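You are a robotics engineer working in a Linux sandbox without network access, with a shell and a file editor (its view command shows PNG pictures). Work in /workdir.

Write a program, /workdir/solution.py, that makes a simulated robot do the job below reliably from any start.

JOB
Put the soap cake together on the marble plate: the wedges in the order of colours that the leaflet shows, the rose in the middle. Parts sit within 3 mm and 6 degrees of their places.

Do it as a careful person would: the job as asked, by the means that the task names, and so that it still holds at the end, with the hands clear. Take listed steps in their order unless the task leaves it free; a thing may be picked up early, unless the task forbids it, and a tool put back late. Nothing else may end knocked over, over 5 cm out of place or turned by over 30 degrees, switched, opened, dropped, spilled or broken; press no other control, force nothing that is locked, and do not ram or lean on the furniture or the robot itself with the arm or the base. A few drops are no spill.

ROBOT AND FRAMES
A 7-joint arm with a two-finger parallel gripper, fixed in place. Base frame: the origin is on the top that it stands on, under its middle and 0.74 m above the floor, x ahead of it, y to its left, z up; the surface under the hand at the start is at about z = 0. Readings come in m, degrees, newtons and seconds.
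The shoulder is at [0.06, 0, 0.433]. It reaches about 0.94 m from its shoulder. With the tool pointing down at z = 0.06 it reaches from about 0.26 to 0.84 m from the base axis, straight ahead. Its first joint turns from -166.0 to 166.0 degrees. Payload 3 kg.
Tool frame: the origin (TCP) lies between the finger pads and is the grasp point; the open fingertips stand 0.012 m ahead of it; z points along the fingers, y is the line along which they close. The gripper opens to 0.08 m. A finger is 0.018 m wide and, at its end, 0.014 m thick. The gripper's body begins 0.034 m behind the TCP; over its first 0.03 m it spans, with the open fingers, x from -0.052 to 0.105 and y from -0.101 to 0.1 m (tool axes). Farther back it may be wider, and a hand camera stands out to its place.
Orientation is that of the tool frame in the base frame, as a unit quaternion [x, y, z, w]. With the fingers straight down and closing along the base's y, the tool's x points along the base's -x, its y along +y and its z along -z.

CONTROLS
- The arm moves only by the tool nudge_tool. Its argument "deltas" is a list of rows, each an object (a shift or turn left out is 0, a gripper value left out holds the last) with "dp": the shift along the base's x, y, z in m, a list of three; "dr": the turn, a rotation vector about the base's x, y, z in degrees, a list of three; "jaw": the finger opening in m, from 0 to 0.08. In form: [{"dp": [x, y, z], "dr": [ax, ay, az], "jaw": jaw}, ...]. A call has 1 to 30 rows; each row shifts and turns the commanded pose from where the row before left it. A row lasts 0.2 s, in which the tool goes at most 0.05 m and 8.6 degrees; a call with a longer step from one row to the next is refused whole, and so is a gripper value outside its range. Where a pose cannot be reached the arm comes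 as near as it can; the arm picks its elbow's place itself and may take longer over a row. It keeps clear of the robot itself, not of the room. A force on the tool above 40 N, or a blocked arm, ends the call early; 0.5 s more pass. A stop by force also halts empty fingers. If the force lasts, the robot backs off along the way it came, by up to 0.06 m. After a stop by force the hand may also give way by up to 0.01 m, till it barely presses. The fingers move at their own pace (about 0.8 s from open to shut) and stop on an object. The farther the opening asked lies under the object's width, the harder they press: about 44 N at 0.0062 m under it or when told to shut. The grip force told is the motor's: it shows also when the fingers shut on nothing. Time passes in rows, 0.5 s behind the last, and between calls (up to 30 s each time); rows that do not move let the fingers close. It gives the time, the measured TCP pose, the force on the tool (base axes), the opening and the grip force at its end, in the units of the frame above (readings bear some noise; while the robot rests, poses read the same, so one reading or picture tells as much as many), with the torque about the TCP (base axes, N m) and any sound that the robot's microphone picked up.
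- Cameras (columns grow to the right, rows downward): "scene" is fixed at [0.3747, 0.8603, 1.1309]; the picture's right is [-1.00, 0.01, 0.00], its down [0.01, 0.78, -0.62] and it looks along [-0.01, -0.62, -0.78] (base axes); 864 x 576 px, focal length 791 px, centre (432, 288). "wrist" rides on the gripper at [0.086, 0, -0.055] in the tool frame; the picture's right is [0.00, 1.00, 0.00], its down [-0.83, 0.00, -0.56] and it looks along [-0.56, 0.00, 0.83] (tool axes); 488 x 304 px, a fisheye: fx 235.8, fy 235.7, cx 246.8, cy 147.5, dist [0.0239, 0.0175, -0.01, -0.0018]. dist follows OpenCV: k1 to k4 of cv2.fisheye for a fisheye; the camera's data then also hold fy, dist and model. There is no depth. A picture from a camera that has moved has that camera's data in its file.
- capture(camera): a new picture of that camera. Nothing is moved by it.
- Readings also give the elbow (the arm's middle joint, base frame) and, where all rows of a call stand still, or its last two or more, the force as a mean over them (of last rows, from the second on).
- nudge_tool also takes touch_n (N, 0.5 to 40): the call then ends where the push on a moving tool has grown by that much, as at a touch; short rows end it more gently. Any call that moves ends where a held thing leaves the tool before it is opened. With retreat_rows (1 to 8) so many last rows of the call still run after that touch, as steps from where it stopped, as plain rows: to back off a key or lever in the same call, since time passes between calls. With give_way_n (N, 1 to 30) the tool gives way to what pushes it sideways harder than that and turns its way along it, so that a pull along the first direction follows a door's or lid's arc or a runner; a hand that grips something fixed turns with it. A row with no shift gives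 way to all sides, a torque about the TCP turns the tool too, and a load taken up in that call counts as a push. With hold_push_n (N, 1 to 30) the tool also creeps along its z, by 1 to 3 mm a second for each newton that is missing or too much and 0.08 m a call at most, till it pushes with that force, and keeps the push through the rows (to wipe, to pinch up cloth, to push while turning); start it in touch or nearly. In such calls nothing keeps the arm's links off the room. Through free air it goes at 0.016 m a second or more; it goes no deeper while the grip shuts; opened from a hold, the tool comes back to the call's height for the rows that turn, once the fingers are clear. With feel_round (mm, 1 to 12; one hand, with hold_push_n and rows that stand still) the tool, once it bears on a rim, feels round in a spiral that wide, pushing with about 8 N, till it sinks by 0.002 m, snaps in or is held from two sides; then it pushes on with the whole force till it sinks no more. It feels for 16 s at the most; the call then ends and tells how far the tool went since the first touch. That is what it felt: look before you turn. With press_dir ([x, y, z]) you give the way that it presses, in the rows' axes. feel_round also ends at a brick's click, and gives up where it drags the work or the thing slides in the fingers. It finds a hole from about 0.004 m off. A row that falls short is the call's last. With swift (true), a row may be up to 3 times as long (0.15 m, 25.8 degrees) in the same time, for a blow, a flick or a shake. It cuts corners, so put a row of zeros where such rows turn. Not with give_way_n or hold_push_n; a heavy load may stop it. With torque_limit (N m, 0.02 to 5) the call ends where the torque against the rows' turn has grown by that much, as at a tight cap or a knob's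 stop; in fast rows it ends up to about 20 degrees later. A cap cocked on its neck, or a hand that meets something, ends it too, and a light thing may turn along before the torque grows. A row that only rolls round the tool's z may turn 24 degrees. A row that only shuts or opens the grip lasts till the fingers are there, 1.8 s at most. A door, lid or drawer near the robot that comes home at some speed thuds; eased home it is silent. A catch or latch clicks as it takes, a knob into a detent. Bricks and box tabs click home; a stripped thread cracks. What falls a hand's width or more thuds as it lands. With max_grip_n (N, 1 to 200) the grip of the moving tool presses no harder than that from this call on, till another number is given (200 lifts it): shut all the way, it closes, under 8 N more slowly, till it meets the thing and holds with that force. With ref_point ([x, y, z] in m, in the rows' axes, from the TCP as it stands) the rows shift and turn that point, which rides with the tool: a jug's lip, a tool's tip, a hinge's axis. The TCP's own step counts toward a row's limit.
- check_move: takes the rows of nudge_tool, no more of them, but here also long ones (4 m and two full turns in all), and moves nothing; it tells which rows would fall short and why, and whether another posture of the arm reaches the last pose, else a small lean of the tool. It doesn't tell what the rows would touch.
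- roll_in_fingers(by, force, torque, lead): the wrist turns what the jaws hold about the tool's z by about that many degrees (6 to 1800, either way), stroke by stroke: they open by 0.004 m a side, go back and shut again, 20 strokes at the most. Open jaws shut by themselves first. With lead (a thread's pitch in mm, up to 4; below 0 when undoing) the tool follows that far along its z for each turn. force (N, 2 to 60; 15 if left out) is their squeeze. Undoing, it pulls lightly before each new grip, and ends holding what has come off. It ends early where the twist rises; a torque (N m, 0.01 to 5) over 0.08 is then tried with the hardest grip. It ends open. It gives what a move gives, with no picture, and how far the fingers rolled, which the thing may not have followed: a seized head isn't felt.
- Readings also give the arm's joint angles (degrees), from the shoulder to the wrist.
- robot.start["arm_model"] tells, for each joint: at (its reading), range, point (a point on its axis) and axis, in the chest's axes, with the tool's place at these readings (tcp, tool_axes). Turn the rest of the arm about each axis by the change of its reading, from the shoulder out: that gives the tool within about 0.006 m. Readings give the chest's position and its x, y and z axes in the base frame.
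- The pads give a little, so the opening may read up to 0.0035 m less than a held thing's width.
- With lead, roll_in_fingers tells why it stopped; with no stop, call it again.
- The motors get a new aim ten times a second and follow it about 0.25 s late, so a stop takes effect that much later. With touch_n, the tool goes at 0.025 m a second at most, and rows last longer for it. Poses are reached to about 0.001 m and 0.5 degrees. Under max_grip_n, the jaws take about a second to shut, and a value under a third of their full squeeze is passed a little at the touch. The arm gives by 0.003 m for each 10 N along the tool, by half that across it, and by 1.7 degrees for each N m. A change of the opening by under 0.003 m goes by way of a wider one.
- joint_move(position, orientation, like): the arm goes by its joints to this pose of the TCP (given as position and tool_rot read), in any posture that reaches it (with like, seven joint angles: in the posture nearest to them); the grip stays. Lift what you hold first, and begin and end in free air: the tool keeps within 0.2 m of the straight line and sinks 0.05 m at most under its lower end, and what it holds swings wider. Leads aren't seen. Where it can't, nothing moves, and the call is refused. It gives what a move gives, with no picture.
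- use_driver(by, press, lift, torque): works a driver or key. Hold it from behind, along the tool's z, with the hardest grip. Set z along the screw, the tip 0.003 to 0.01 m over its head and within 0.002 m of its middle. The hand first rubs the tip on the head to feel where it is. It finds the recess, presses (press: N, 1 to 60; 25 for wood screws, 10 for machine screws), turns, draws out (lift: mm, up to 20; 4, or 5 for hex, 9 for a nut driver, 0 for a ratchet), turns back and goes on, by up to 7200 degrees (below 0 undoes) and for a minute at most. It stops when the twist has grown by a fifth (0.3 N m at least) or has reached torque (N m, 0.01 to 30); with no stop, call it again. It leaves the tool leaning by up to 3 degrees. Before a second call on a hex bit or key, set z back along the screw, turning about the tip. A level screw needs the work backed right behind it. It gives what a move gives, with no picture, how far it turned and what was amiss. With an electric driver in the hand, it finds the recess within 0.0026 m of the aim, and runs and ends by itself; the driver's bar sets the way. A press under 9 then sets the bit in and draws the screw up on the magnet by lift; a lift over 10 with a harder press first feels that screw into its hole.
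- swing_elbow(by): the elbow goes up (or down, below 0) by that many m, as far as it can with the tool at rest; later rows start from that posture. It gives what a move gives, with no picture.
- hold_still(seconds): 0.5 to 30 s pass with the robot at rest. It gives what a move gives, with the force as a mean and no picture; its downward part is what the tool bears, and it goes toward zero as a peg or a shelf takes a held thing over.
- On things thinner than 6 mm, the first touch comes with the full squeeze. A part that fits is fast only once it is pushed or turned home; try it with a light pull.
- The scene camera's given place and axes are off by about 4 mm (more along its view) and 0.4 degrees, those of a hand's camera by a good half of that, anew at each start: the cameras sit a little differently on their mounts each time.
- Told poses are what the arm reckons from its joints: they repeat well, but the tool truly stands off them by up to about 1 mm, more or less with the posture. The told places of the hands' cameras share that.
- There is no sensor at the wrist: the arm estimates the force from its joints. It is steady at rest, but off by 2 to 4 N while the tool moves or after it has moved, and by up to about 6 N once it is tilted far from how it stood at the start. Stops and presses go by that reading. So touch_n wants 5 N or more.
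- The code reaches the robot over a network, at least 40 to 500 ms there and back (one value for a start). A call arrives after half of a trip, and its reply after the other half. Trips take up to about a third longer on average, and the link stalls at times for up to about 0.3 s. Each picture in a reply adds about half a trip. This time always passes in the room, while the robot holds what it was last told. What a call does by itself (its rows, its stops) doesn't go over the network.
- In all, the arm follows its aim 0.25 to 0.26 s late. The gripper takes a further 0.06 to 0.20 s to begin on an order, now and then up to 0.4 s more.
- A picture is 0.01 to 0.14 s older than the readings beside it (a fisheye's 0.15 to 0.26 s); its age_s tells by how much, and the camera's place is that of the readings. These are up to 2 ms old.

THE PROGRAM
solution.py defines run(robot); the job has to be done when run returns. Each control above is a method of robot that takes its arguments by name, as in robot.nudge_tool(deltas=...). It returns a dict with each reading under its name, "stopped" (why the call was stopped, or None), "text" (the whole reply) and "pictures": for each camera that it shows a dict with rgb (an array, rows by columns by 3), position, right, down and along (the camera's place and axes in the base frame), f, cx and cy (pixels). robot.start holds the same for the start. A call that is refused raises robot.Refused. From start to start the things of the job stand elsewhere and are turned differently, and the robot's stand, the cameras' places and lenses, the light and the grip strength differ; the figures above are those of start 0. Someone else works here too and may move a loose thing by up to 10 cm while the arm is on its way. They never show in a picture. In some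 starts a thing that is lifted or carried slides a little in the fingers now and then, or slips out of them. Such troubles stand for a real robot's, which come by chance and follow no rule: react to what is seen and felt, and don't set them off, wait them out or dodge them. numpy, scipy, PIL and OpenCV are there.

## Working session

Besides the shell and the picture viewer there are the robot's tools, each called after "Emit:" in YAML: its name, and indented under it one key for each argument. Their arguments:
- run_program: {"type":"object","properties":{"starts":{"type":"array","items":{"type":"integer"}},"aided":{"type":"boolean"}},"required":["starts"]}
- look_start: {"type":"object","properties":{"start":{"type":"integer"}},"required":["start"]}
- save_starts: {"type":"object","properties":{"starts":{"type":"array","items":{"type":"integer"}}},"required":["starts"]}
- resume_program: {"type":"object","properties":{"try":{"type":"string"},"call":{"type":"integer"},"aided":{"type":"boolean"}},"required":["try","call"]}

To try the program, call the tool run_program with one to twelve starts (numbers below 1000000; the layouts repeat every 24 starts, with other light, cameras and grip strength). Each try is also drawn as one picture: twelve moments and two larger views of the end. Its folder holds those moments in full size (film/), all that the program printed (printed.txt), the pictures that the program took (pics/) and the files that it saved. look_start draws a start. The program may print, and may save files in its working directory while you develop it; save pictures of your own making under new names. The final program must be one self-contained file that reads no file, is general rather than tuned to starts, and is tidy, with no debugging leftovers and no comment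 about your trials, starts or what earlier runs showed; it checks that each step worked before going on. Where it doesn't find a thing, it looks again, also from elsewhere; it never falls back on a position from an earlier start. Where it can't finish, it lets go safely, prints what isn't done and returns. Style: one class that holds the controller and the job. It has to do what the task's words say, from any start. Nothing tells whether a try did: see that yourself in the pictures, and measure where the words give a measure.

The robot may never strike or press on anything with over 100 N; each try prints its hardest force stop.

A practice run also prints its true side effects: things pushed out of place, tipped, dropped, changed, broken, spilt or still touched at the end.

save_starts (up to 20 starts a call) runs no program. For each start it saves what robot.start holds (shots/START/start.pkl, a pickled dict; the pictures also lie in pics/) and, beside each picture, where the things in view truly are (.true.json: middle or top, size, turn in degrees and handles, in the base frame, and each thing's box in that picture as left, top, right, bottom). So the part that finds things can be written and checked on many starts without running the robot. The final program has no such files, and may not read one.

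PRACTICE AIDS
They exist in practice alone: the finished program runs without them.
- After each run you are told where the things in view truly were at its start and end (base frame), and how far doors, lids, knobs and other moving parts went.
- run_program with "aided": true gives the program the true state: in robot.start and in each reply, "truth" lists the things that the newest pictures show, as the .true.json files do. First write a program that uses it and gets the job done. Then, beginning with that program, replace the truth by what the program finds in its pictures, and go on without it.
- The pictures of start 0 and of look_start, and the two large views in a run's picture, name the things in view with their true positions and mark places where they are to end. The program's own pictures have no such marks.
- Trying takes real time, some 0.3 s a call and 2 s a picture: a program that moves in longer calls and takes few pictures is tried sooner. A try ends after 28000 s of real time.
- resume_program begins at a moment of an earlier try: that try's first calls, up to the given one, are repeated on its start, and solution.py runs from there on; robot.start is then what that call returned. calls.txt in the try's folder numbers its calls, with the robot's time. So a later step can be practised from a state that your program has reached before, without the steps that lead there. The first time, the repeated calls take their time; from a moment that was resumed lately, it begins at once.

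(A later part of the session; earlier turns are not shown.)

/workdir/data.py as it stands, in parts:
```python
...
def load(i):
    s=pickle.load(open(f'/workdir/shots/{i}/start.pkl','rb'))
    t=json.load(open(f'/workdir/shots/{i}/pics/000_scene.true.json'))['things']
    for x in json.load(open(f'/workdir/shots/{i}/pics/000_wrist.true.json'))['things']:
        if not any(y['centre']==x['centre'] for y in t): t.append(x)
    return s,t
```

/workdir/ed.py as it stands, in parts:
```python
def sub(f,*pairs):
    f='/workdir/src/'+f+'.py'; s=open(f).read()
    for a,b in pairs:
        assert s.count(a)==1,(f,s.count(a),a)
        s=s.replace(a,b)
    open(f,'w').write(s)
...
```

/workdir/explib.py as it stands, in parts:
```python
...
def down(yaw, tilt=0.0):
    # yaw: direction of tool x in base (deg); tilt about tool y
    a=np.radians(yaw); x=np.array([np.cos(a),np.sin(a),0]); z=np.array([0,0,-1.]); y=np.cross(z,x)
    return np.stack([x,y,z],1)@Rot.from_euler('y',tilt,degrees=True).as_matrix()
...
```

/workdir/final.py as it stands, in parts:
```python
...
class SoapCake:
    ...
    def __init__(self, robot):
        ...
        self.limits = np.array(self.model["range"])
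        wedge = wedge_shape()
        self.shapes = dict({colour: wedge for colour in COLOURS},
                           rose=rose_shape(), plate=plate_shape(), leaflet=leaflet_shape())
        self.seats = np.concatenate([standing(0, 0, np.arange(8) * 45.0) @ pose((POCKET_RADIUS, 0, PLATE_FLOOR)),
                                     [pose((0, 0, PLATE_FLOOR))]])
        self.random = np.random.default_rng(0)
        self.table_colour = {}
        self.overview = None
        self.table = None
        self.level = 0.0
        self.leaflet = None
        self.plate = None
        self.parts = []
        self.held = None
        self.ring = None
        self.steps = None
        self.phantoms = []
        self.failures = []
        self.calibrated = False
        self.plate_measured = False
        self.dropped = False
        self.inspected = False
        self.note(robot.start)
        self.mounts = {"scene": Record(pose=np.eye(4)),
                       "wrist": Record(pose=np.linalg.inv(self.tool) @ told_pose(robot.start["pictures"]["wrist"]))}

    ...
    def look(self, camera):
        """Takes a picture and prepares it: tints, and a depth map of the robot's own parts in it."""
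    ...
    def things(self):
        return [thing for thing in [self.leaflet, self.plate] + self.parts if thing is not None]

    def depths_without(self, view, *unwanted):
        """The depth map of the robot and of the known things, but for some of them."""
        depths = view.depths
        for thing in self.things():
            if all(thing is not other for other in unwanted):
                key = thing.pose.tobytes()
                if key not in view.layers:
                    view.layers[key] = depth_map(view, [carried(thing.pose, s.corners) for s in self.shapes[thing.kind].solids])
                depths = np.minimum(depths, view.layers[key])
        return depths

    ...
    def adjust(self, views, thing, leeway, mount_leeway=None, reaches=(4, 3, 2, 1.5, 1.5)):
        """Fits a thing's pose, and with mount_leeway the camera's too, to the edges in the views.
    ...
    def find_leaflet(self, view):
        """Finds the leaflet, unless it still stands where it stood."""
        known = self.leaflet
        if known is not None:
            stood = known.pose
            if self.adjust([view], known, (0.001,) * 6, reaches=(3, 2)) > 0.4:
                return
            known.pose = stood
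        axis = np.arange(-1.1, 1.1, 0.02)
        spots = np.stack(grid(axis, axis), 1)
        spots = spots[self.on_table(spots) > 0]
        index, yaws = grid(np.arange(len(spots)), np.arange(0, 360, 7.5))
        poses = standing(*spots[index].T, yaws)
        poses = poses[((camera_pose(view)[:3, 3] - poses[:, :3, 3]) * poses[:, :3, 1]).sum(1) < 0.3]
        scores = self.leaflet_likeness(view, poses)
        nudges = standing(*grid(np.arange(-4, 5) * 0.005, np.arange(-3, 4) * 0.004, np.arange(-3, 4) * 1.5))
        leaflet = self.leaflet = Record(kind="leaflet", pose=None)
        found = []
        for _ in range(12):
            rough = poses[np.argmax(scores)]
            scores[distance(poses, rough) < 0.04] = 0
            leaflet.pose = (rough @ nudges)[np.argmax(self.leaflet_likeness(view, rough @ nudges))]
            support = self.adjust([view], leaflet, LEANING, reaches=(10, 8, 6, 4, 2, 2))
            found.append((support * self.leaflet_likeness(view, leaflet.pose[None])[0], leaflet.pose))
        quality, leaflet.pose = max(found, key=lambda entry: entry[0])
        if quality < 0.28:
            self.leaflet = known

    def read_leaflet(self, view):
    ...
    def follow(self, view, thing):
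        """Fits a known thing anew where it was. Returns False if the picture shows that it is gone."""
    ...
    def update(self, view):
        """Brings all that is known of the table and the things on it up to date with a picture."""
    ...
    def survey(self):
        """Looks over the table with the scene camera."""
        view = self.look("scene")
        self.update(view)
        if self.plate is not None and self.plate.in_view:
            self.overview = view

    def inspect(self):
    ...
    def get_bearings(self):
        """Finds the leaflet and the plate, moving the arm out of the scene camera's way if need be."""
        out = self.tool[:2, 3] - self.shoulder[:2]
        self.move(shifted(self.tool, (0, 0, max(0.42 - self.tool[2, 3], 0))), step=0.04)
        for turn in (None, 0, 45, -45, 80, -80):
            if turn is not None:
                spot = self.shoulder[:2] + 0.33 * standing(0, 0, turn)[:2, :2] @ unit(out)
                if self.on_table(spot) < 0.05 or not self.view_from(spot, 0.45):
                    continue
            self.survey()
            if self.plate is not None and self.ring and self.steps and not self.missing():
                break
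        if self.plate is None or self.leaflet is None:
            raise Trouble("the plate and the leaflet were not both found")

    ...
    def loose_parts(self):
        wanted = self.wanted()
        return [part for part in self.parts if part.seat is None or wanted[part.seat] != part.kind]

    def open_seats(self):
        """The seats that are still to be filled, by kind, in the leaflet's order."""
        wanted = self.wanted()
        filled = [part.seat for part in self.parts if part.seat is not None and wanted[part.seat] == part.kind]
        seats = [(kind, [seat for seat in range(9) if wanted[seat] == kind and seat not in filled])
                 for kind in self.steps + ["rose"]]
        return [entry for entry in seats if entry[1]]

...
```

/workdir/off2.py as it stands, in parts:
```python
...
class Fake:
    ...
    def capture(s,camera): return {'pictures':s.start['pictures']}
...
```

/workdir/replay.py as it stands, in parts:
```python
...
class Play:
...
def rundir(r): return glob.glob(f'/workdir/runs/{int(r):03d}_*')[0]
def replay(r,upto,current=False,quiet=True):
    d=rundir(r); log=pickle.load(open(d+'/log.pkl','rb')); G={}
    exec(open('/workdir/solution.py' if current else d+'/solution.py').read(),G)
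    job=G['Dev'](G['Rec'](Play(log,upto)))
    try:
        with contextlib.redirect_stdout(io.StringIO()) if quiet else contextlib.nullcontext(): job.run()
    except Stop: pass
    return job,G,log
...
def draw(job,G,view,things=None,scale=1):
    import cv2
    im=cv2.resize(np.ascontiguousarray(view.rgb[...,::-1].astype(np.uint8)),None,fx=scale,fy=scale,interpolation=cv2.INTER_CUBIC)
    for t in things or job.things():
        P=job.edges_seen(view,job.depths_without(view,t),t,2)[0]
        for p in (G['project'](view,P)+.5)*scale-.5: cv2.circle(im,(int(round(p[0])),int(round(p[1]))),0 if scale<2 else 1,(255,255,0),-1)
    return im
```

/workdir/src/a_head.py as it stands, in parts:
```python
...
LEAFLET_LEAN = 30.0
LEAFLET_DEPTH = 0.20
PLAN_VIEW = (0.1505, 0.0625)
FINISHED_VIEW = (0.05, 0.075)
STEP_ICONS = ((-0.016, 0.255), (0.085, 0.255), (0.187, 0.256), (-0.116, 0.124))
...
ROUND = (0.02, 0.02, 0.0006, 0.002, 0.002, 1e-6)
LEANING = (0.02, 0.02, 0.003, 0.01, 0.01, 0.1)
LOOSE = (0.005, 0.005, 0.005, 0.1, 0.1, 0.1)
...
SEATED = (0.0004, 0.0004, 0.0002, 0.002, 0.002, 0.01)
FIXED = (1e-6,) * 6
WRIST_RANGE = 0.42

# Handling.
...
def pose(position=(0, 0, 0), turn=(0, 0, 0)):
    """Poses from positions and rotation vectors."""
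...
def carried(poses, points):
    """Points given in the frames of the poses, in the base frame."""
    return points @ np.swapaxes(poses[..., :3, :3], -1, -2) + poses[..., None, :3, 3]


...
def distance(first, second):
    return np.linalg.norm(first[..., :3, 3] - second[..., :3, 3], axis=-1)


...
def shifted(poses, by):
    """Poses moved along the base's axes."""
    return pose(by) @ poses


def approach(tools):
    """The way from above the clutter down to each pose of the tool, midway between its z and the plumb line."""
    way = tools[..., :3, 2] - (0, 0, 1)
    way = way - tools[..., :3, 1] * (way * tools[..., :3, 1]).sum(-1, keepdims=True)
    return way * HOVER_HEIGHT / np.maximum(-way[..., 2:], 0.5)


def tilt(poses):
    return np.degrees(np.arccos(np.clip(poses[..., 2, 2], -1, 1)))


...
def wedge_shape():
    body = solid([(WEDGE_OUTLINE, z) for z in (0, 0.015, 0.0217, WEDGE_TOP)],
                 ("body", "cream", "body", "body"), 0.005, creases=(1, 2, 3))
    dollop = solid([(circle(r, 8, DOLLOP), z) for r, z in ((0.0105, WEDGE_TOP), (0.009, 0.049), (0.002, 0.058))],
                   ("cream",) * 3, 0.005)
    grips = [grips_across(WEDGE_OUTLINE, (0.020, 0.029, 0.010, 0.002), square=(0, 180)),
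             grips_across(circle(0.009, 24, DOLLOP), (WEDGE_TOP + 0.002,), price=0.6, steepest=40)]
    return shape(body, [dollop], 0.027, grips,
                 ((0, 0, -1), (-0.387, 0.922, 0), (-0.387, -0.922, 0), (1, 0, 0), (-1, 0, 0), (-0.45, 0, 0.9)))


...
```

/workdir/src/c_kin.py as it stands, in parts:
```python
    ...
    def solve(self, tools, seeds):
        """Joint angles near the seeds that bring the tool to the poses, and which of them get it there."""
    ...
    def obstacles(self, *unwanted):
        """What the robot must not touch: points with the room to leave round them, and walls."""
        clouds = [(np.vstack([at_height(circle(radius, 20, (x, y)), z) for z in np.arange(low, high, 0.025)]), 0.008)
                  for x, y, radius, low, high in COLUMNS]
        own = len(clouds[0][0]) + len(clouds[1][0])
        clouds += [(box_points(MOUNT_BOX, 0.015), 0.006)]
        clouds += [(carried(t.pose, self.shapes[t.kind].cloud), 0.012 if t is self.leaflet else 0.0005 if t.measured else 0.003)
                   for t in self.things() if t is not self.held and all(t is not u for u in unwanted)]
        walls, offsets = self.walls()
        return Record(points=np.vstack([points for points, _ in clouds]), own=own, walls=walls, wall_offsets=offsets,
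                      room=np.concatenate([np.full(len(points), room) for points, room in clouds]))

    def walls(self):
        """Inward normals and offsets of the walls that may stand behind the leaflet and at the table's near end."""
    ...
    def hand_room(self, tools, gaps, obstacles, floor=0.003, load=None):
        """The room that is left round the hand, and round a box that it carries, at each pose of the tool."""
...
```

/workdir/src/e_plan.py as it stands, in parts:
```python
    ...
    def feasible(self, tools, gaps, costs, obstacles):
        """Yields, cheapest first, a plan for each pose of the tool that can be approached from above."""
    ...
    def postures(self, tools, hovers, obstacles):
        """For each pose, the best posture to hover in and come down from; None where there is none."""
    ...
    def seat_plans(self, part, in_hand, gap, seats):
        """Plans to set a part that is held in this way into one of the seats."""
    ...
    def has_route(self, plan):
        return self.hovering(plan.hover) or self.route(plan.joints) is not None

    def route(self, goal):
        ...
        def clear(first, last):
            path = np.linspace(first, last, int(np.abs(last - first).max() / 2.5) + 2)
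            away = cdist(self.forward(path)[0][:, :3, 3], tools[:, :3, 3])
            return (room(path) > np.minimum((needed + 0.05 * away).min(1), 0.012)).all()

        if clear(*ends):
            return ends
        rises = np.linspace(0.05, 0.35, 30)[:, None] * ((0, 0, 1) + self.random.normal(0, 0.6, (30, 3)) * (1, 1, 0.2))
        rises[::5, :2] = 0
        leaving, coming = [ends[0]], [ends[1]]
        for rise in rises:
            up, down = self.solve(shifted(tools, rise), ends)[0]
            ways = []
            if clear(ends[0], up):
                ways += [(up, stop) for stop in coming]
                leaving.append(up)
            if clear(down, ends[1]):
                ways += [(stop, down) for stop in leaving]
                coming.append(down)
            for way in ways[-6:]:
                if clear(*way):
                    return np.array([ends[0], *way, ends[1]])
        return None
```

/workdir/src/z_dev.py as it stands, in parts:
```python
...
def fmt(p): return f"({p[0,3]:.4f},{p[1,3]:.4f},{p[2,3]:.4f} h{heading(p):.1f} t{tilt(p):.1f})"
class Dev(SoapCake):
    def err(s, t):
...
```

View /workdir/runs/012_start2/film.png

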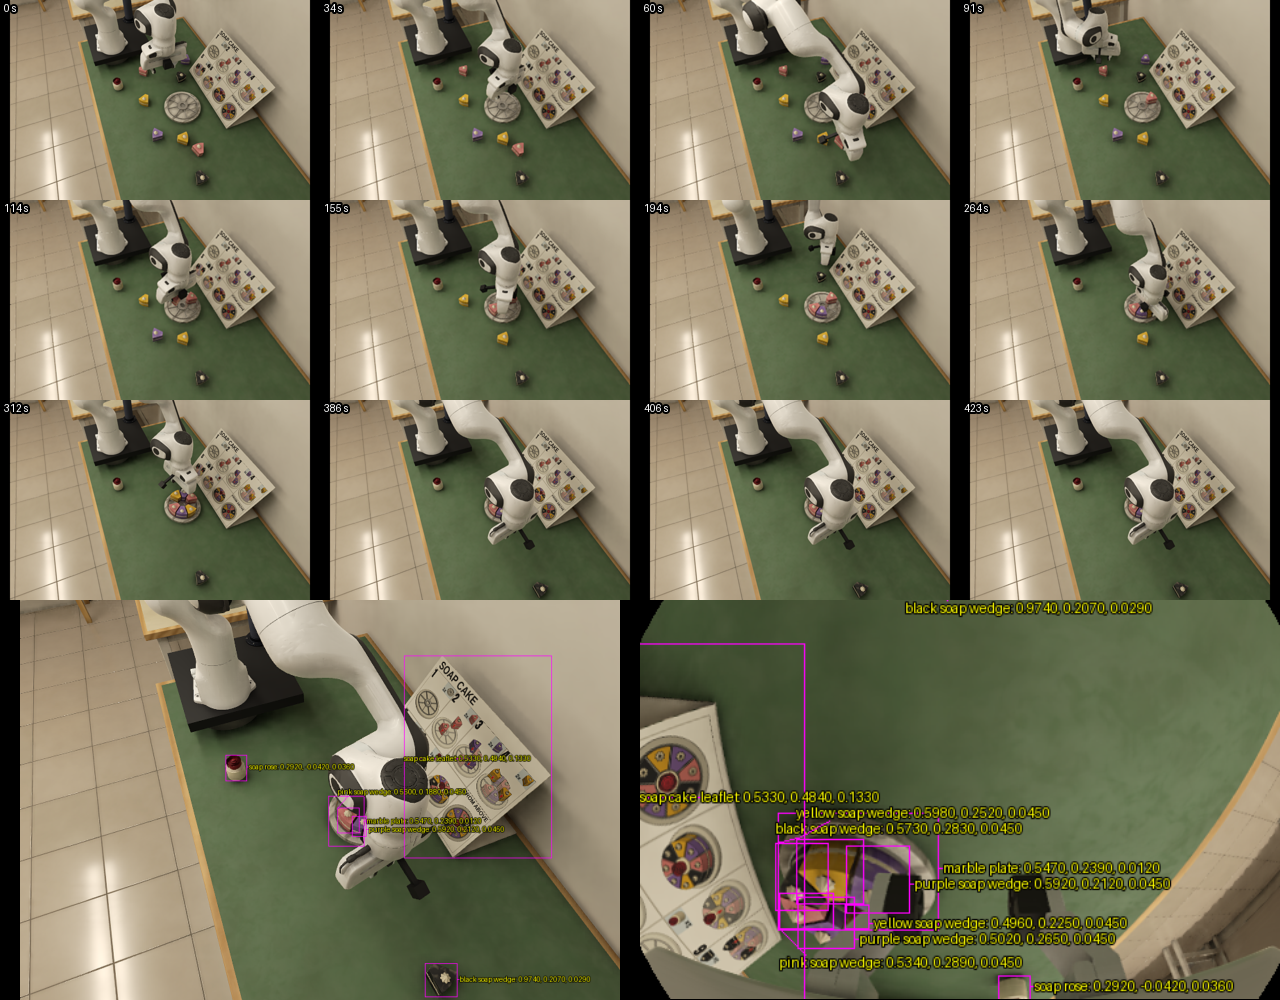

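View /workdir/runs/012_start0/film.png

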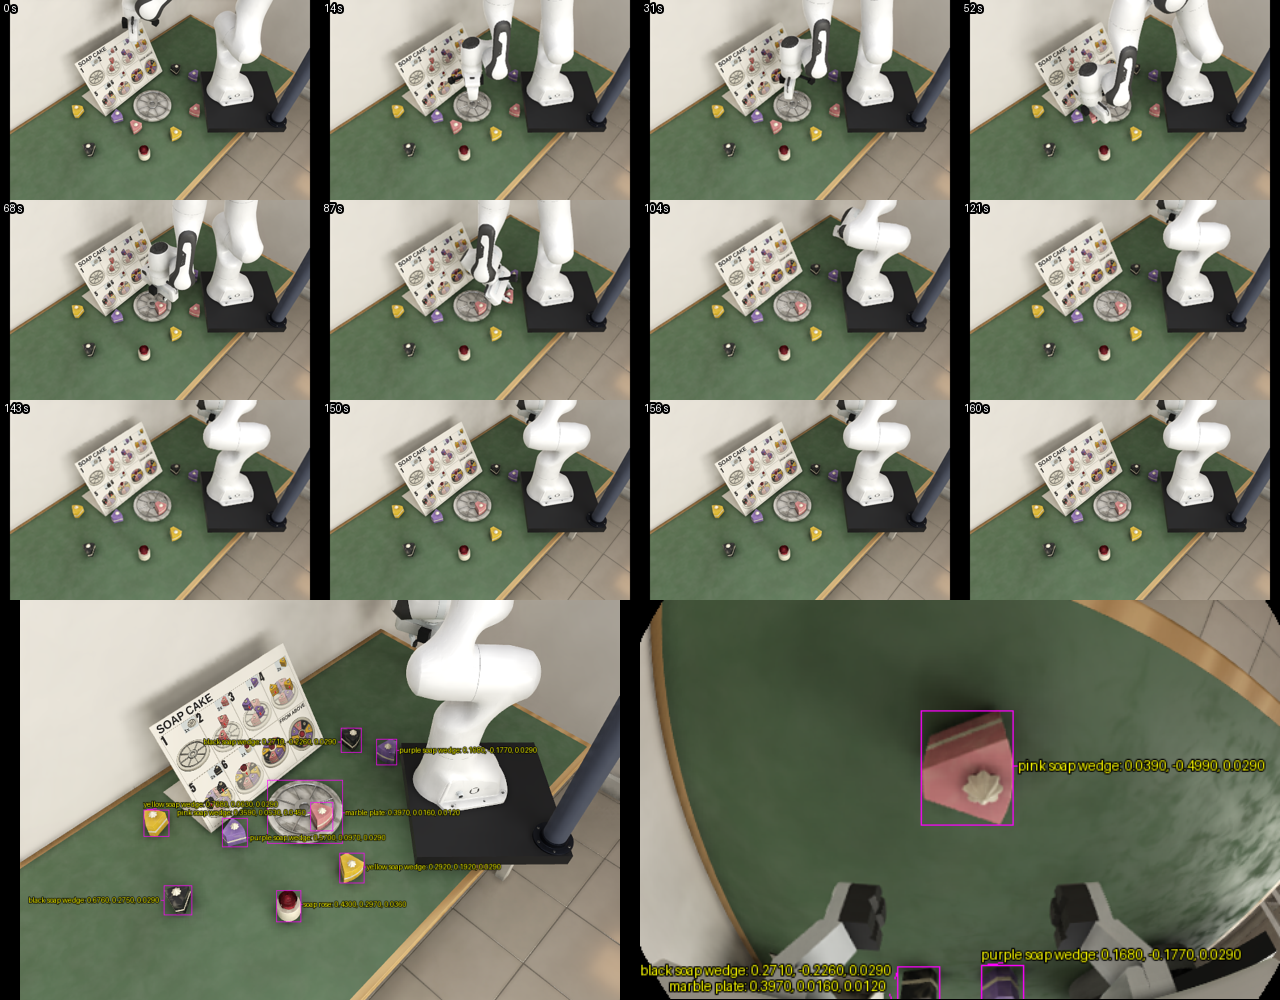

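```bash
cd /workdir && cat replay.py && ls runs/012_start2 runs/012_start2/film && sed -n 175,192p runs/012_start2/calls.txt | cut -c1-250
```

```text
"""replay(run, upto): runs the run's own solution.py (or the current one) on the logged replies; stops before call number upto+1."""
import pickle,glob,io,contextlib,numpy as np
class Stop(BaseException): pass
class Refused(Exception): pass
class Play:
    Refused=Refused
    def __init__(s,log,upto): s.log=log; s.start=log[0][2]; s.n=0; s.upto=upto
    def __getattr__(s,name):
        def f(**k):
            if s.n>=s.upto or s.n+1>=len(s.log): raise Stop()
            s.n+=1; nm,kk,rep=s.log[s.n]
            if nm!=name: print('DIVERGED at',s.n,nm,name); raise Stop()
            if isinstance(rep,str): raise Refused(rep)
            return rep
        return f
def rundir(r): return glob.glob(f'/workdir/runs/{int(r):03d}_*')[0]
def replay(r,upto,current=False,quiet=True):
    d=rundir(r); log=pickle.load(open(d+'/log.pkl','rb')); G={}
    exec(open('/workdir/solution.py' if current else d+'/solution.py').read(),G)
    job=G['Dev'](G['Rec'](Play(log,upto)))
    try:
        with contextlib.redirect_stdout(io.StringIO()) if quiet else contextlib.nullcontext(): job.run()
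    except Stop: pass
    return job,G,log
def view_of(job,log,n):
    """prepared view of the capture with call number n, with the job's present readings"""
    r=job.robot; job.robot=type('R',(),{'capture':staticmethod(lambda camera: log[n][2])})
    try: return job.look(log[n][1]['camera'])
    finally: job.robot=r
def draw(job,G,view,things=None,scale=1):
    import cv2
    im=cv2.resize(np.ascontiguousarray(view.rgb[...,::-1].astype(np.uint8)),None,fx=scale,fy=scale,interpolation=cv2.INTER_CUBIC)
    for t in things or job.things():
        P=job.edges_seen(view,job.depths_without(view,t),t,2)[0]
        for p in (G['project'](view,P)+.5)*scale-.5: cv2.circle(im,(int(round(p[0])),int(round(p[1]))),0 if scale<2 else 1,(255,255,0),-1)
    return im
runs/012_start2:
calls.txt
film
film.png
log.pkl
pics
printed.txt
solution.py

runs/012_start2/film:
00_0s.png
01_34s.png
02_60s.png
03_91s.png
04_114s.png
05_155s.png
06_194s.png
07_264s.png
08_312s.png
09_386s.png
10_406s.png
11_423s.png
175 350.1 s capture
176 351.7 s capture
177 355.0 s joint_move
178 356.6 s nudge_tool
179 356.9 s capture
180 359.9 s nudge_tool
181 362.2 s nudge_tool
182 367.6 s nudge_tool
183 370.3 s nudge_tool
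184 371.9 s nudge_tool
185 373.3 s nudge_tool
186 375.5 s nudge_tool
187 375.7 s capture
188 376.6 s capture
189 379.4 s joint_move
190 381.1 s nudge_tool
191 381.3 s capture
192 383.5 s capture
```

```bash
cd /workdir && ls runs; cat > t10.py <<'E'
import pickle,glob,numpy as np
for r,(a,b) in (('012_start2',(176,189)),):
    log=pickle.load(open(f'runs/{r}/log.pkl','rb'))
    for n in range(a,b):
        nm,k,rep=log[n]
        kk={x:(y if x!='deltas' else (len(y),np.round(np.sum([d.get('dp',[0,0,0]) for d in y],0),4).tolist(),y[0].get('jaw'))) for x,y in k.items() if x not in('like','orientation')}
        T=rep.get('truth'); T=T['things'] if isinstance(T,dict) else T
        bl=[(x['centre'],x['yaw'],x['tilt']) for x in (T or []) if 'black' in x['name'] and x['centre'][0]>0.8]
        print(n,nm,kk,rep['clock'],rep['position'],rep['finger_gap'],rep['wrist_force'],bl, (rep['stopped'] or '')[:50], rep.get('sound'))
for d in sorted(glob.glob('runs/01[01]*')):
    log=pickle.load(open(d+'/log.pkl','rb')); last=None
    for n,(nm,k,rep) in enumerate(log):
        if isinstance(rep,str) or nm!='capture': continue
        T=rep.get('truth'); T=T['things'] if isinstance(T,dict) else T
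        bl=[(x['centre'],x['yaw'],x['tilt']) for x in (T or []) if 'black' in x['name'] and x['centre'][0]>0.8]
        if bl and bl!=last: print(d,n,rep['clock'],bl); last=bl
E
python3 t10.py
```

```text
002_start1
003_start10
004_start10
005_start0
008_start2
009_start2
010_start2
011_start2
012_start0
012_start2Traceback (most recent call last):
  File "/workdir/t10.py", line 9, in <module>
    print(n,nm,kk,rep['clock'],rep['position'],rep['finger_gap'],rep['wrist_force'],bl, (rep['stopped'] or '')[:50], rep.get('sound'))
                  ~~~^^^^^^^^^
KeyError: 'clock'
```

```bash
cd /workdir && sed -i "s/print(n,nm,kk,rep\['clock'\].*/print(n,nm,kk,rep.get('clock'),rep.get('position'),rep.get('finger_gap'),rep.get('wrist_force'),bl,(rep.get('stopped') or '')[:50],rep.get('sound'))/; s/print(d,n,rep\['clock'\],bl)/print(d,n,bl)/" t10.py && python3 t10.py
```

```text
176 capture {'camera': 'wrist'} None None None None [([0.905, 0.155, 0.029], 3.0, 0)]  None
177 capture {'camera': 'scene'} None None None None [([0.905, 0.155, 0.029], 3.0, 0)]  None
178 joint_move {'position': [0.8754160315437074, 0.15345419065903373, 0.15476066438028507]} 355.0 [0.8759, 0.153, 0.1547] 0.0559 [-0.7, 0.0, -0.7] [([0.905, 0.155, 0.029], 3.0, 0)]  None
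179 nudge_tool {'deltas': (4, [0.0, 0.0, 0.0], None)} 356.6 [0.8758, 0.1531, 0.1545] 0.0559 [-0.7, -0.1, -0.7] [([0.905, 0.155, 0.029], 3.0, 0)]  None
180 capture {'camera': 'wrist'} None None None None [([0.905, 0.155, 0.029], 3.0, 0)]  None
181 nudge_tool {'deltas': (1, [0, 0, 0], 0.0299488887394336), 'max_grip_n': 15.0} 359.9 [0.8758, 0.1531, 0.1545] 0.0325 [-1.2, -0.2, -0.5] [([0.905, 0.155, 0.029], 3.0, 0)]  None
182 nudge_tool {'deltas': (4, [0.0005, 0.0011, 0.0008], None)} 362.2 [0.876, 0.1543, 0.1555] 0.0325 [-0.4, 0.1, -1.4] [([0.905, 0.155, 0.029], 3.0, 0)]  None
183 nudge_tool {'deltas': (9, [0.0349, 0.0016, -0.0952], None), 'touch_n': 10.0} 367.6 [0.9103, 0.1563, 0.0601] 0.0294 [0.9, -1.2, -0.7] [([0.974, 0.207, 0.029], 25.0, 0)]  None
184 nudge_tool {'deltas': (1, [0, 0, 0], 0.0), 'max_grip_n': 15.0} 370.3 [0.9103, 0.1563, 0.06] 0.0 [1.0, -1.5, -1.0] [([0.974, 0.207, 0.029], 25.0, 0)]  None
185 nudge_tool {'deltas': (4, [0.0, 0.0, 0.0], None)} 371.9 [0.9104, 0.1563, 0.0601] 0.0 [1.1, -1.0, -1.3] [([0.974, 0.207, 0.029], 25.0, 0)]  None
186 nudge_tool {'deltas': (1, [0, 0, 0], 0.0299488887394336), 'max_grip_n': 15.0} 373.3 [0.9103, 0.1563, 0.06] 0.03 [0.8, -1.0, -1.0] [([0.974, 0.207, 0.029], 25.0, 0)]  None
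187 nudge_tool {'deltas': (7, [-0.0255, -0.0015, 0.07], None)} 375.5 [0.8848, 0.1548, 0.1301] 0.03 [0.6, -0.6, -1.0] [([0.974, 0.207, 0.029], 25.0, 0)]  None
188 capture {'camera': 'wrist'} None None None None [([0.974, 0.207, 0.029], 25.0, 0)]  None
runs/010_start2 2 [([0.905, 0.155, 0.029], 3.0, 0)]
runs/010_start2 191 [([0.929, 0.156, 0.029], 1.0, 0)]Traceback (most recent call last):
  File "/workdir/t10.py", line 11, in <module>
    log=pickle.load(open(d+'/log.pkl','rb')); last=None
                    ~~~~^^^^^^^^^^^^^^^^^^^
FileNotFoundError: [Errno 2] No such file or directory: 'runs/011_start2/log.pkl'
```

```bash
cd /workdir && cat > solution.py <<'E'
def run(robot):
    robot.capture(camera='scene')
    for i in range(12):
        r=robot.nudge_tool(deltas=[{'dp':[0.0349/12,0.0016/12,-0.0952/12]}],touch_n=10)
        T=r.get('truth'); T=T['things'] if isinstance(T,dict) else T
        print(r['clock'],r['position'],r['wrist_force'],[(x['centre'],x['yaw'],x['tilt']) for x in (T or []) if 'black' in x['name'] and x['centre'][0]>0.8])
    robot.capture(camera='wrist')
E
```

```text
(no output)
```

Emit:
resume_program:
  try: "012_start2"
  call: 181
  aided: true

```text
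start 2: the program ran to its end; ended at 375 s after 14 calls; force stops 0; side effects: none; picture: runs/013_start2/film.png
truly, at the start (base frame, m): marble plate middle [0.547, 0.239, 0.012], turned 14.0 degrees; pink soap wedge middle [0.795, 0.205, 0.029], turned 174.0 degrees; purple soap wedge middle [0.246, 0.399, 0.029], turned -31.0 degrees; yellow soap wedge middle [0.718, 0.159, 0.029], turned 71.0 degrees; black soap wedge middle [0.363, 0.31, 0.029], turned 12.0 degrees; pink soap wedge middle [0.24, 0.125, 0.029], turned 65.0 degrees; purple soap wedge middle [0.657, 0.056, 0.029], turned -118.0 degrees; yellow soap wedge middle [0.444, 0.066, 0.029], turned -45.0 degrees; black soap wedge middle [0.905, 0.155, 0.029], turned 3.0 degrees; soap rose middle [0.292, -0.042, 0.036], turned -120.0 degrees; soap cake leaflet middle [0.533, 0.484, 0.133], turned 0.0 degrees
truly, at the end (base frame, m): marble plate middle [0.547, 0.239, 0.012], turned 14.0 degrees; pink soap wedge middle [0.534, 0.289, 0.045], turned 104.0 degrees; purple soap wedge middle [0.502, 0.265, 0.045], turned 149.0 degrees; yellow soap wedge middle [0.496, 0.226, 0.045], turned -166.0 degrees; black soap wedge middle [0.573, 0.283, 0.045], turned 59.0 degrees; pink soap wedge middle [0.56, 0.188, 0.045], turned -76.0 degrees; purple soap wedge middle [0.592, 0.212, 0.045], turned -31.0 degrees; black soap wedge middle [0.975, 0.206, 0.029], turned 17.0 degrees; soap rose middle [0.292, -0.042, 0.036], turned -120.0 degrees
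362.5 [0.879, 0.1545, 0.1475] [-0.4, -1.6, -0.9] [([0.905, 0.155, 0.029], 3.0, 0)]
363.6 [0.8818, 0.1547, 0.14] [-0.8, -0.2, -1.2] [([0.905, 0.155, 0.029], 3.0, 0)]
364.8 [0.8848, 0.1546, 0.1318] [0.4, 0.1, -1.1] [([0.905, 0.155, 0.029], 3.0, 0)]
365.9 [0.8876, 0.1547, 0.124] [0.6, 1.0, -1.8] [([0.905, 0.155, 0.029], 3.0, 0)]
367.0 [0.8903, 0.1546, 0.1167] [0.5, -0.2, -2.4] [([0.905, 0.155, 0.029], 3.0, 0)]
368.1 [0.8928, 0.1551, 0.1082] [0.3, 0.9, -2.5] [([0.905, 0.155, 0.029], 3.0, 0)]
369.2 [0.8955, 0.155, 0.1005] [0.2, -0.1, -1.7] [([0.956, 0.192, 0.029], 15.0, 0)]
370.3 [0.8989, 0.155, 0.092] [0.7, -1.6, -0.8] [([0.975, 0.206, 0.029], 17.0, 0)]
371.4 [0.9013, 0.1551, 0.0845] [-0.1, -1.6, -1.3] [([0.975, 0.206, 0.029], 17.0, 0)]
372.6 [0.9052, 0.1557, 0.0765] [-0.1, -0.6, 0.4] [([0.975, 0.206, 0.029], 17.0, 0)]
373.8 [0.9073, 0.1555, 0.0693] [0.4, -0.7, -0.6] [([0.975, 0.206, 0.029], 17.0, 0)]
374.9 [0.9102, 0.1554, 0.061] [-0.4, -1.2, -0.9] [([0.975, 0.206, 0.029], 17.0, 0)]
```

```bash
cd /workdir && sed -i "s#def rundir(r): return glob.glob(f'/workdir/runs/{int(r):03d}_\*')\[0\]#def rundir(r): return glob.glob(f'/workdir/runs/{r}*' if isinstance(r,str) else f'/workdir/runs/{int(r):03d}_*')[0]#" replay.py && cat > t11.py <<'E'
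from replay import *
job,G,log=replay('012_start0',61)
globals().update({k:v for k,v in G.items() if not k.startswith('__') and k not in('replay',)})
print(job.open_seats(), job.table.round(2).tolist(), job.walls())
part=[p for p in job.loose_parts() if p.kind=='pink'][0]
grips,gaps,costs,fitting=job.shapes['pink'].grips
tools=part.pose@grips
us=(tilt(tools)>160)&fitting
print(us.sum())
pl=list(job.feasible(tools[us],gaps[us],costs[us],job.obstacles(part)))
print(len(pl))
for p in pl:
    ih=np.linalg.inv(grips[us][p.index])
    print(p.gap,job.has_route(p),len(list(job.seat_plans(part,ih,p.gap,[2]))))
    t=job.plate.pose@job.seats[[2]]@np.linalg.inv(ih)
    ob=job.obstacles(part,job.plate)
    print(t[0,:3,3],[job.hand_room(shifted(t,-s*approach(t)),p.gap,ob).round(4) for s in (0,.12,.25,.45,.7,1)], job.postures(t,shifted(t,-approach(t)),ob))
print(fmt(job.leaflet.pose),fmt(job.plate.pose))
E
python3 t11.py
```

```text
[('pink', [2]), ('purple', [3, 7]), ('yellow', [0, 4]), ('black', [1, 5]), ('rose', [8])] [[1.07, 0.19], [0.99, 0.44], [0.98, 0.47], [0.96, 0.48], [0.3, 0.48], [0.29, 0.47], [0.12, 0.3], [0.02, 0.2], [-0.29, -0.12], [-0.32, -0.16], [-0.35, -0.21], [-0.36, -0.23], [-0.36, -0.25], [0.01, -0.63], [0.04, -0.66], [0.1, -0.72], [0.13, -0.75], [0.16, -0.75], [0.18, -0.73], [1.07, 0.16]] (array([[-0.70843457,  0.7057765 ],
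       [ 0.7057765 ,  0.70843457]]), array([-0.65510079, -0.46957498]))
4
4
0.05993703703703705 True 0
[ 0.43403578 -0.01981247  0.04962937] [array([-0.0062]), array([-0.0008]), array([0.0046]), array([0.0106]), array([0.0209]), array([0.0285])] [array([ -56.1968988 ,   20.75964731,   41.03680574,  154.44133478,
        -55.33191386,   16.47243866, -188.05269535])]
0.05993703703703705 True 0
[ 0.43402932 -0.01980602  0.05862936] [array([-0.0008]), array([0.0012]), array([0.0063]), array([0.0138]), array([0.0209]), array([0.033])] [array([ -57.87805238,   18.53619529,   43.58854816,  155.58303445,
        -50.46443479,   16.55187837, -191.73913557])]
0.05993703703703705 True 0
[ 0.43403578 -0.01981247  0.04962937] [array([-0.0062]), array([-0.0008]), array([0.0046]), array([0.0106]), array([0.0209]), array([0.0285])] [array([ -3.59377535,  13.43334438,   0.37516174, 158.94821234,
        -0.96605118,   7.58469639, -47.45799002])]
0.05993703703703705 True 0
[ 0.43402932 -0.01980602  0.05862936] [array([-0.0008]), array([0.0012]), array([0.0063]), array([0.0138]), array([0.0209]), array([0.033])] [array([ -3.65782149,  11.43066992,   0.47036426, 159.36848022,
        -0.83960614,   9.16713058, -47.55473192])]
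(0.4837,-0.0666,0.0132 h-133.0 t0.3) (0.3972,0.0168,0.0016 h-134.8 t0.1)
```

```bash
cd /workdir && cat data.py; ls shots | tr '\n' ' '; cat off2.py; cat > t12.py <<'E'
import json,glob,numpy as np
for s in range(12):
    T=json.load(open(glob.glob(f'shots/{s}/pics/*scene.true.json')[0]))
    T=T['things'] if isinstance(T,dict) else T
    L=[x for x in T if 'leaflet' in x['name']]; P=[x for x in T if 'plate' in x['name']]
    if not L or not P: print(s,'-'); continue
    L,P=L[0],P[0]
    a=np.radians(L['yaw']); 
    c=np.array(L['centre'][:2]); p=np.array(P['centre'][:2])
    R=np.array([[np.cos(a),np.sin(a)],[-np.sin(a),np.cos(a)]])
    print(s,L['size'],L['yaw'],(R@(p-c)).round(3),P['yaw'],round(np.linalg.norm(p-(0.06,0)),3),[round(float(np.linalg.norm(np.array(x['centre'][:2])-(0.06,0))),2) for x in T if 'soap ' in x['name'] and 'leaf' not in x['name']])
E
python3 t12.py
```

```text
import json,pickle,os,numpy as np
IDS=sorted(int(x) for x in os.listdir('/workdir/shots'))
def load(i):
    s=pickle.load(open(f'/workdir/shots/{i}/start.pkl','rb'))
    t=json.load(open(f'/workdir/shots/{i}/pics/000_scene.true.json'))['things']
    for x in json.load(open(f'/workdir/shots/{i}/pics/000_wrist.true.json'))['things']:
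        if not any(y['centre']==x['centre'] for y in t): t.append(x)
    return s,t
0 1 10 11 2 24 25 26 27 28 29 3 30 31 32 33 34 35 4 48 49 5 50 51 52 53 54 55 56 57 58 59 6 7 72 73 74 75 76 77 78 79 8 80 81 82 83 9 import time,sys
from data import *
exec(open('final.py').read())
class Fake:
    def __init__(s,st): s.start=st
    def capture(s,camera): return {'pictures':s.start['pictures']}
def wrap(a): return (a+180)%360-180
if __name__=='__main__':
  for i in [int(a) for a in sys.argv[1:]]:
    s,T=load(i); t0=time.time(); j=SoapCake(Fake(s)); t1=time.time(); j.survey(); t2=time.time()
    print(i,f'init {t1-t0:.1f} survey {t2-t1:.1f}', 'leaflet',j.leaflet is not None,'plate',j.plate is not None,'missing',j.missing(),bool(j.ring),bool(j.steps))
    if j.leaflet is None: continue
    j.parts=[]
    up=shifted(j.tool,(0,0,.42-j.tool[2,3])); j.joints=j.solve(up[None],j.joints[None])[0][0]; j.tool=up
    for x in T:
        k=[k for k in COLOURS+('rose','plate') if (k+' soap' if k in COLOURS else k) in x['name']]
        if not k: continue
        r=Record(kind=k[0],pose=standing(*x['centre'][:2],x['yaw']),seat=None,measured=True,in_view=True)
        if k[0]=='plate': j.plate=r
        else: j.parts.append(r)
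    for p in j.parts:
        t0=time.time(); pl=j.grasp_plan([p],[8] if p.kind=='rose' else [0,4]) or j.grasp_plan([p]); t1=time.time()
        if pl is None: print('   ',p.kind,np.round(p.pose[:2,3],2),'NONE',f'{t1-t0:.1f}s'); continue
        try: st=len(j.route(pl.joints))
        except TypeError: st='NO ROUTE'
        g=np.linalg.inv(p.pose)@pl.tool
        if not pl.for_seat or st!=2 or t1-t0>3 or abs(pl.joints[2])>30: print('   ',p.kind,np.round(p.pose[:2,3],2),'seat' if pl.for_seat else 'ASIDE',f'tilt {180-tilt(pl.tool):.0f} phi {np.degrees(np.arctan2(g[1,1],g[0,1])):.0f}',np.round(g[:3,3]*1e3),np.round(pl.joints).astype(int),f'{t1-t0:.1f}s route {st} {time.time()-t1:.1f}s',flush=True)
0 [0.42, 0.193, 0.265] -133.0 [-0.006 -0.221] -135.0 0.337 [0.13, 0.52, 0.3, 0.67, 0.44, 0.21, 0.71, 0.31, 0.47]
1 -
2 [0.42, 0.193, 0.265] 0.0 [ 0.014 -0.245] 14.0 0.542 [0.76, 0.44, 0.68, 0.43, 0.22, 0.6, 0.39, 0.86, 0.24]
3 [0.42, 0.193, 0.265] -180.0 [ 0.027 -0.239] -177.0 0.478 [0.33, 0.79, 0.32, 0.73, 0.67, 0.24, 0.63, 0.44, 0.49]
4 [0.42, 0.193, 0.265] -90.0 [-0.   -0.28] -88.0 0.487 [0.21, 0.71, 0.25, 0.62, 0.77, 0.34, 0.58, 0.31, 0.78]
5 [0.42, 0.193, 0.265] 45.0 [ 0.004 -0.272] 43.0 0.562 [0.86, 0.34, 0.76, 0.21, 0.41, 0.6, 0.38, 0.83, 0.52]
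6 -
7 [0.42, 0.193, 0.265] -180.0 [-0.064 -0.246] 179.0 0.516 [0.3, 0.77, 0.2, 0.78, 0.81, 0.4, 0.68, 0.26, 0.68]
8 [0.42, 0.193, 0.265] -135.0 [-0.049 -0.258] -135.0 0.511 [0.43, 0.66, 0.32, 0.82, 0.78, 0.29, 0.74, 0.24, 0.4]
9 [0.42, 0.193, 0.265] 43.0 [-0.044 -0.248] 55.0 0.604 [0.78, 0.43, 0.86, 0.35, 0.51, 0.61, 0.45, 0.7, 0.32]
10 [0.42, 0.193, 0.265] -47.0 [-0.092 -0.233] 34.0 0.448 [0.7, 0.38, 0.55, 0.27, 0.18, 0.65, 0.3, 0.8, 0.35]
11 -
```

```bash
cd /workdir && cat > t13.py <<'E'
from replay import *
import sys,cv2
for r,n in (('012_start0',16),('012_start2',None)):
    log=pickle.load(open(rundir(r)+'/log.pkl','rb'))
    if n is None:
        n=int([l for l in open(rundir(r)+'/printed.txt') if l.startswith('PLATE')][0].split('[')[1].split(']')[0])
    G={}; exec(open(rundir(r)+'/solution.py').read(),G)
    keep=[]
    oc=G['Dev'].calibrate
    def cal(s,views): keep.extend(views); oc(s,views)
    G['Dev'].calibrate=cal
    job=G['Dev'](G['Rec'](Play(log,n)))
    try:
        with contextlib.redirect_stdout(io.StringIO()): job.run()
    except Stop: pass
    T=log[0][2]['truth']; T=T['things'] if isinstance(T,dict) else T
    L=[x for x in T if 'leaflet' in x['name']][0]
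    true=G['standing'](*L['centre'][:2],L['yaw'])@G['pose']((0,-0.0965,0))
    rel=lambda: (np.round((np.linalg.inv(true)@job.leaflet.pose)[:3,3]*1e3,1),G['turn_between'](true,job.leaflet.pose).round(1))
    print(r,'level',round(job.level,4),rel())
    for lee in (G['LEANING'],):
        print(job.adjust([job.overview]+keep,job.leaflet,lee,reaches=(10,8,6,4,2,2)),rel())
        print(job.adjust(keep,job.leaflet,lee,reaches=(10,8,6,4,2,2)),rel())
    ims=[draw(job,G,v,[job.leaflet]) for v in keep]
    ims=(ims+[ims[0]*0]*4)[:4]
    cv2.imwrite(f'v/lf_{r}.png',np.vstack([np.hstack(ims[:2]),np.hstack(ims[2:])]))
E
python3 t13.py
```

```text
012_start0 level 0.0017 (array([-4.3, -4.9, 13. ]), array([0.2, 0.2, 0. ]))
0.7228070175438597 (array([-1.5, -0.9,  6.1]), array([ 0.9,  0.7, -0.1]))
0.9407894736842105 (array([-0.3,  0.4,  4.2]), array([-0. , -0.8,  0.4]))
012_start2 level -0.0007 (array([13.7, -9.5, 25.8]), array([-0.3,  0.2,  0.3]))
0.6608996539792388 (array([3.5, 0.3, 2.7]), array([-0.8,  1. ,  0.6]))
0.9724137931034482 (array([2.2, 0.1, 2.9]), array([-0.2,  0.7,  0.3]))
```

```bash
cd /workdir && cat > t14.py <<'E'
from replay import *
import sys,cv2,copy
for r in ('012_start0','012_start2'):
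    log=pickle.load(open(rundir(r)+'/log.pkl','rb'))
    n=int([l for l in open(rundir(r)+'/printed.txt') if l.startswith('PLATE')][0].split('[')[1].split(']')[0])
    G={}; exec(open(rundir(r)+'/solution.py').read(),G)
    keep=[]
    oc=G['Dev'].calibrate
    def cal(s,views): keep.extend(views); oc(s,views)
    G['Dev'].calibrate=cal
    job=G['Dev'](G['Rec'](Play(log,n)))
    try:
        with contextlib.redirect_stdout(io.StringIO()): job.run()
    except Stop: pass
    T=log[0][2]['truth']; T=T['things'] if isinstance(T,dict) else T
    L=[x for x in T if 'leaflet' in x['name']][0]
    true=G['standing'](*L['centre'][:2],L['yaw'])@G['pose']((0,-0.0965,0))
    rel=lambda: (np.round((np.linalg.inv(true)@job.leaflet.pose)[:3,3]*1e3,1),G['turn_between'](true,job.leaflet.pose).round(1))
    W=(10,8,6,4,2,2)
    sc=job.overview
    job.robot.truth=T
    def errs(tag):
        out=[]
        for p in job.parts+[job.plate]:
            q=copy.copy(p); job_parts=job.parts
            was=p.pose; p.measured=False; sc.layers={}
            job.follow(sc,p)
            if p.in_view:
                e=eval(job.err(p).split('err')[1].split(']')[0]+']'); out.append(round(float(np.hypot(*e[:2])),1))
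            p.pose=was
        print(tag,out)
    errs('plate only')
    job.leaflet.pose=G['standing'](*job.leaflet.pose[:2,3],G['heading'](job.leaflet.pose),job.level+.003)
    print(rel())
    print(job.adjust(keep,job.leaflet,(0.02,0.02,0.001,0.003,0.003,0.1),reaches=W),rel())
    sc.mount.pose=np.eye(4); errs('none')
    ML=(0.004, 0.004, 0.006, 0.007, 0.007, 0.007)
    print(job.adjust([sc],job.leaflet,G['FIXED'],ML,W)); errs('leaflet')
    print(job.adjust([sc],job.plate,G['FIXED'],ML,W)); errs('leaflet+plate')
    print(job.adjust([sc],job.leaflet,G['FIXED'],None,(2,)))
E
python3 t14.py
```

```text
plate only [0.6, 1.6, 1.6, 1.1, 1.0, 0.9, 2.1, 0.9, 1.6, 0.7]
(array([-4.3, -4.9,  4.7]), array([0., 0., 0.]))
0.9329714131982703 (array([-1.8,  0.3,  4.3]), array([ 0.1, -0.4,  0.3]))
none [13.4, 11.3, 14.6, 16.4, 13.5, 11.9, 11.6, 15.8, 13.6, 13.1]
1.0
leaflet [5.4, 4.7, 1.6, 0.9, 1.6, 2.9, 1.6, 4.4, 0.5, 1.9]
0.9803921568627451
leaflet+plate [0.8, 0.9, 1.6, 2.0, 1.0, 0.5, 1.8, 2.2, 2.7, 0.5]
0.49624060150375937
plate only [8.1, 5.6, 8.9, 6.7, 8.9, 7.4, 9.2, 2.2, 9.5, 1.1]
(array([13.7, -9.5,  2.3]), array([0. , 0. , 0.3]))
0.9724137931034482 (array([1.4, 0.1, 2.9]), array([0.1, 0.4, 0.1]))
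none [5.3, 8.8, 5.8, 5.6, 4.4, 6.5, 4.7, 7.8, 6.1, 6.3]
1.0
leaflet [3.4, 1.9, 2.8, 3.2, 4.0, 3.1, 4.3, 2.4, 2.8, 2.4]
0.7254901960784313
leaflet+plate [9.2, 8.1, 9.8, 6.5, 9.9, 7.7, 8.8, 2.8, 12.0, 1.0]
0.0763888888888889
```

```bash
cd /workdir && cat ed.py && cat > e1.py <<'E'
from ed import *
sub('a_head',
 ('LEAFLET_DEPTH = 0.20\n','LEAFLET_DEPTH = 0.20\nLEAFLET_FOOT = 0.003\n'),
 ('LEANING = (0.02, 0.02, 0.003, 0.01, 0.01, 0.1)','LEANING = (0.02, 0.02, 0.002, 0.005, 0.005, 0.1)'),
 ('FIXED = (1e-6,) * 6\n','FIXED = (1e-6,) * 6\nWIDE_SEARCH = (10, 8, 6, 4, 2, 2)\n'),
 ('price=0.6, steepest=40)]','price=0.8, steepest=40,\n                          square=range(0, 360, 15))]'),
)
sub('b_class',('        self.inspected = False\n','        self.inspected = False\n        self.verified = False\n'))
sub('c_kin',
 ('''        clouds += [(carried(t.pose, self.shapes[t.kind].cloud), 0.012 if t is self.leaflet else 0.0005 if t.measured else 0.003)
                   for t in self.things() if t is not self.held and all(t is not u for u in unwanted)]
''','''        for thing in self.things():
            if thing is not self.held and all(thing is not other for other in unwanted):
                measured, guessed = (0.004, 0.014) if thing is self.leaflet else (0.0005, 0.003)
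                clouds.append((carried(thing.pose, self.shapes[thing.kind].cloud), measured if thing.measured else guessed))
'''))
sub('d_see',
 ('''            if self.adjust([view], known, (0.001,) * 6, reaches=(3, 2)) > 0.4:
                return
            known.pose = stood
''','''            support = self.adjust([view], known, (0.001,) * 6, reaches=(3, 2))
            known.pose = stood
            if support > 0.4:
                return
'''),
 ('Record(kind="leaflet", pose=None)','Record(kind="leaflet", pose=None, measured=False)'),
 ('LEANING, reaches=(10, 8, 6, 4, 2, 2))\n            found','LEANING, reaches=WIDE_SEARCH)\n            found'),
 ('''        if quality < 0.28:
            self.leaflet = known
''','''        if quality < 0.28 or known is not None and known.measured and distance(known.pose, leaflet.pose) < 0.015:
            self.leaflet = known
        else:
            self.plate_measured = False
'''),
 ('''        view = self.look("scene")
        self.update(view)
''','''        view = self.look("scene")
        self.update(view)
        self.inspected = False
'''),
 ('''        if self.plate is not None and self.plate.in_view:
            self.overview = view
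''',''),
)
sub('b_class',('        self.overview = None\n',''))
sub('e_plan',
 ('''            up, down = self.solve(shifted(tools, rise), ends)[0]
            ways = []
            if clear(ends[0], up):''','''            up, down = self.solve(shifted(tools, rise), ends)[0]
            ways = []
            if up[3] < max(ends[0, 3] + 1, 160) and clear(ends[0], up):'''),
 ('            if clear(down, ends[1]):','            if down[3] < max(ends[1, 3] + 1, 160) and clear(down, ends[1]):'),
)
sub('g_job',
 ('''            self.survey()
            if self.plate is not None and self.ring''','''            self.overview = self.survey()
            if self.plate is not None and self.ring'''),
)
E
grep -n "overview" src/*.py
```

```text
def sub(f,*pairs):
    f='/workdir/src/'+f+'.py'; s=open(f).read()
    for a,b in pairs:
        assert s.count(a)==1,(f,s.count(a),a)
        s=s.replace(a,b)
    open(f,'w').write(s)
def cut(f,a,b,new):
    f='/workdir/src/'+f+'.py'; s=open(f).read(); i=s.index(a); j=s.index(b,i) if b else len(s); open(f,'w').write(s[:i]+new+s[j:])
src/b_class.py:19:        self.overview = None
src/d_see.py:456:            self.overview = view
src/g_job.py:45:        scene, wide = self.overview, (10, 8, 6, 4, 2, 2)
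```

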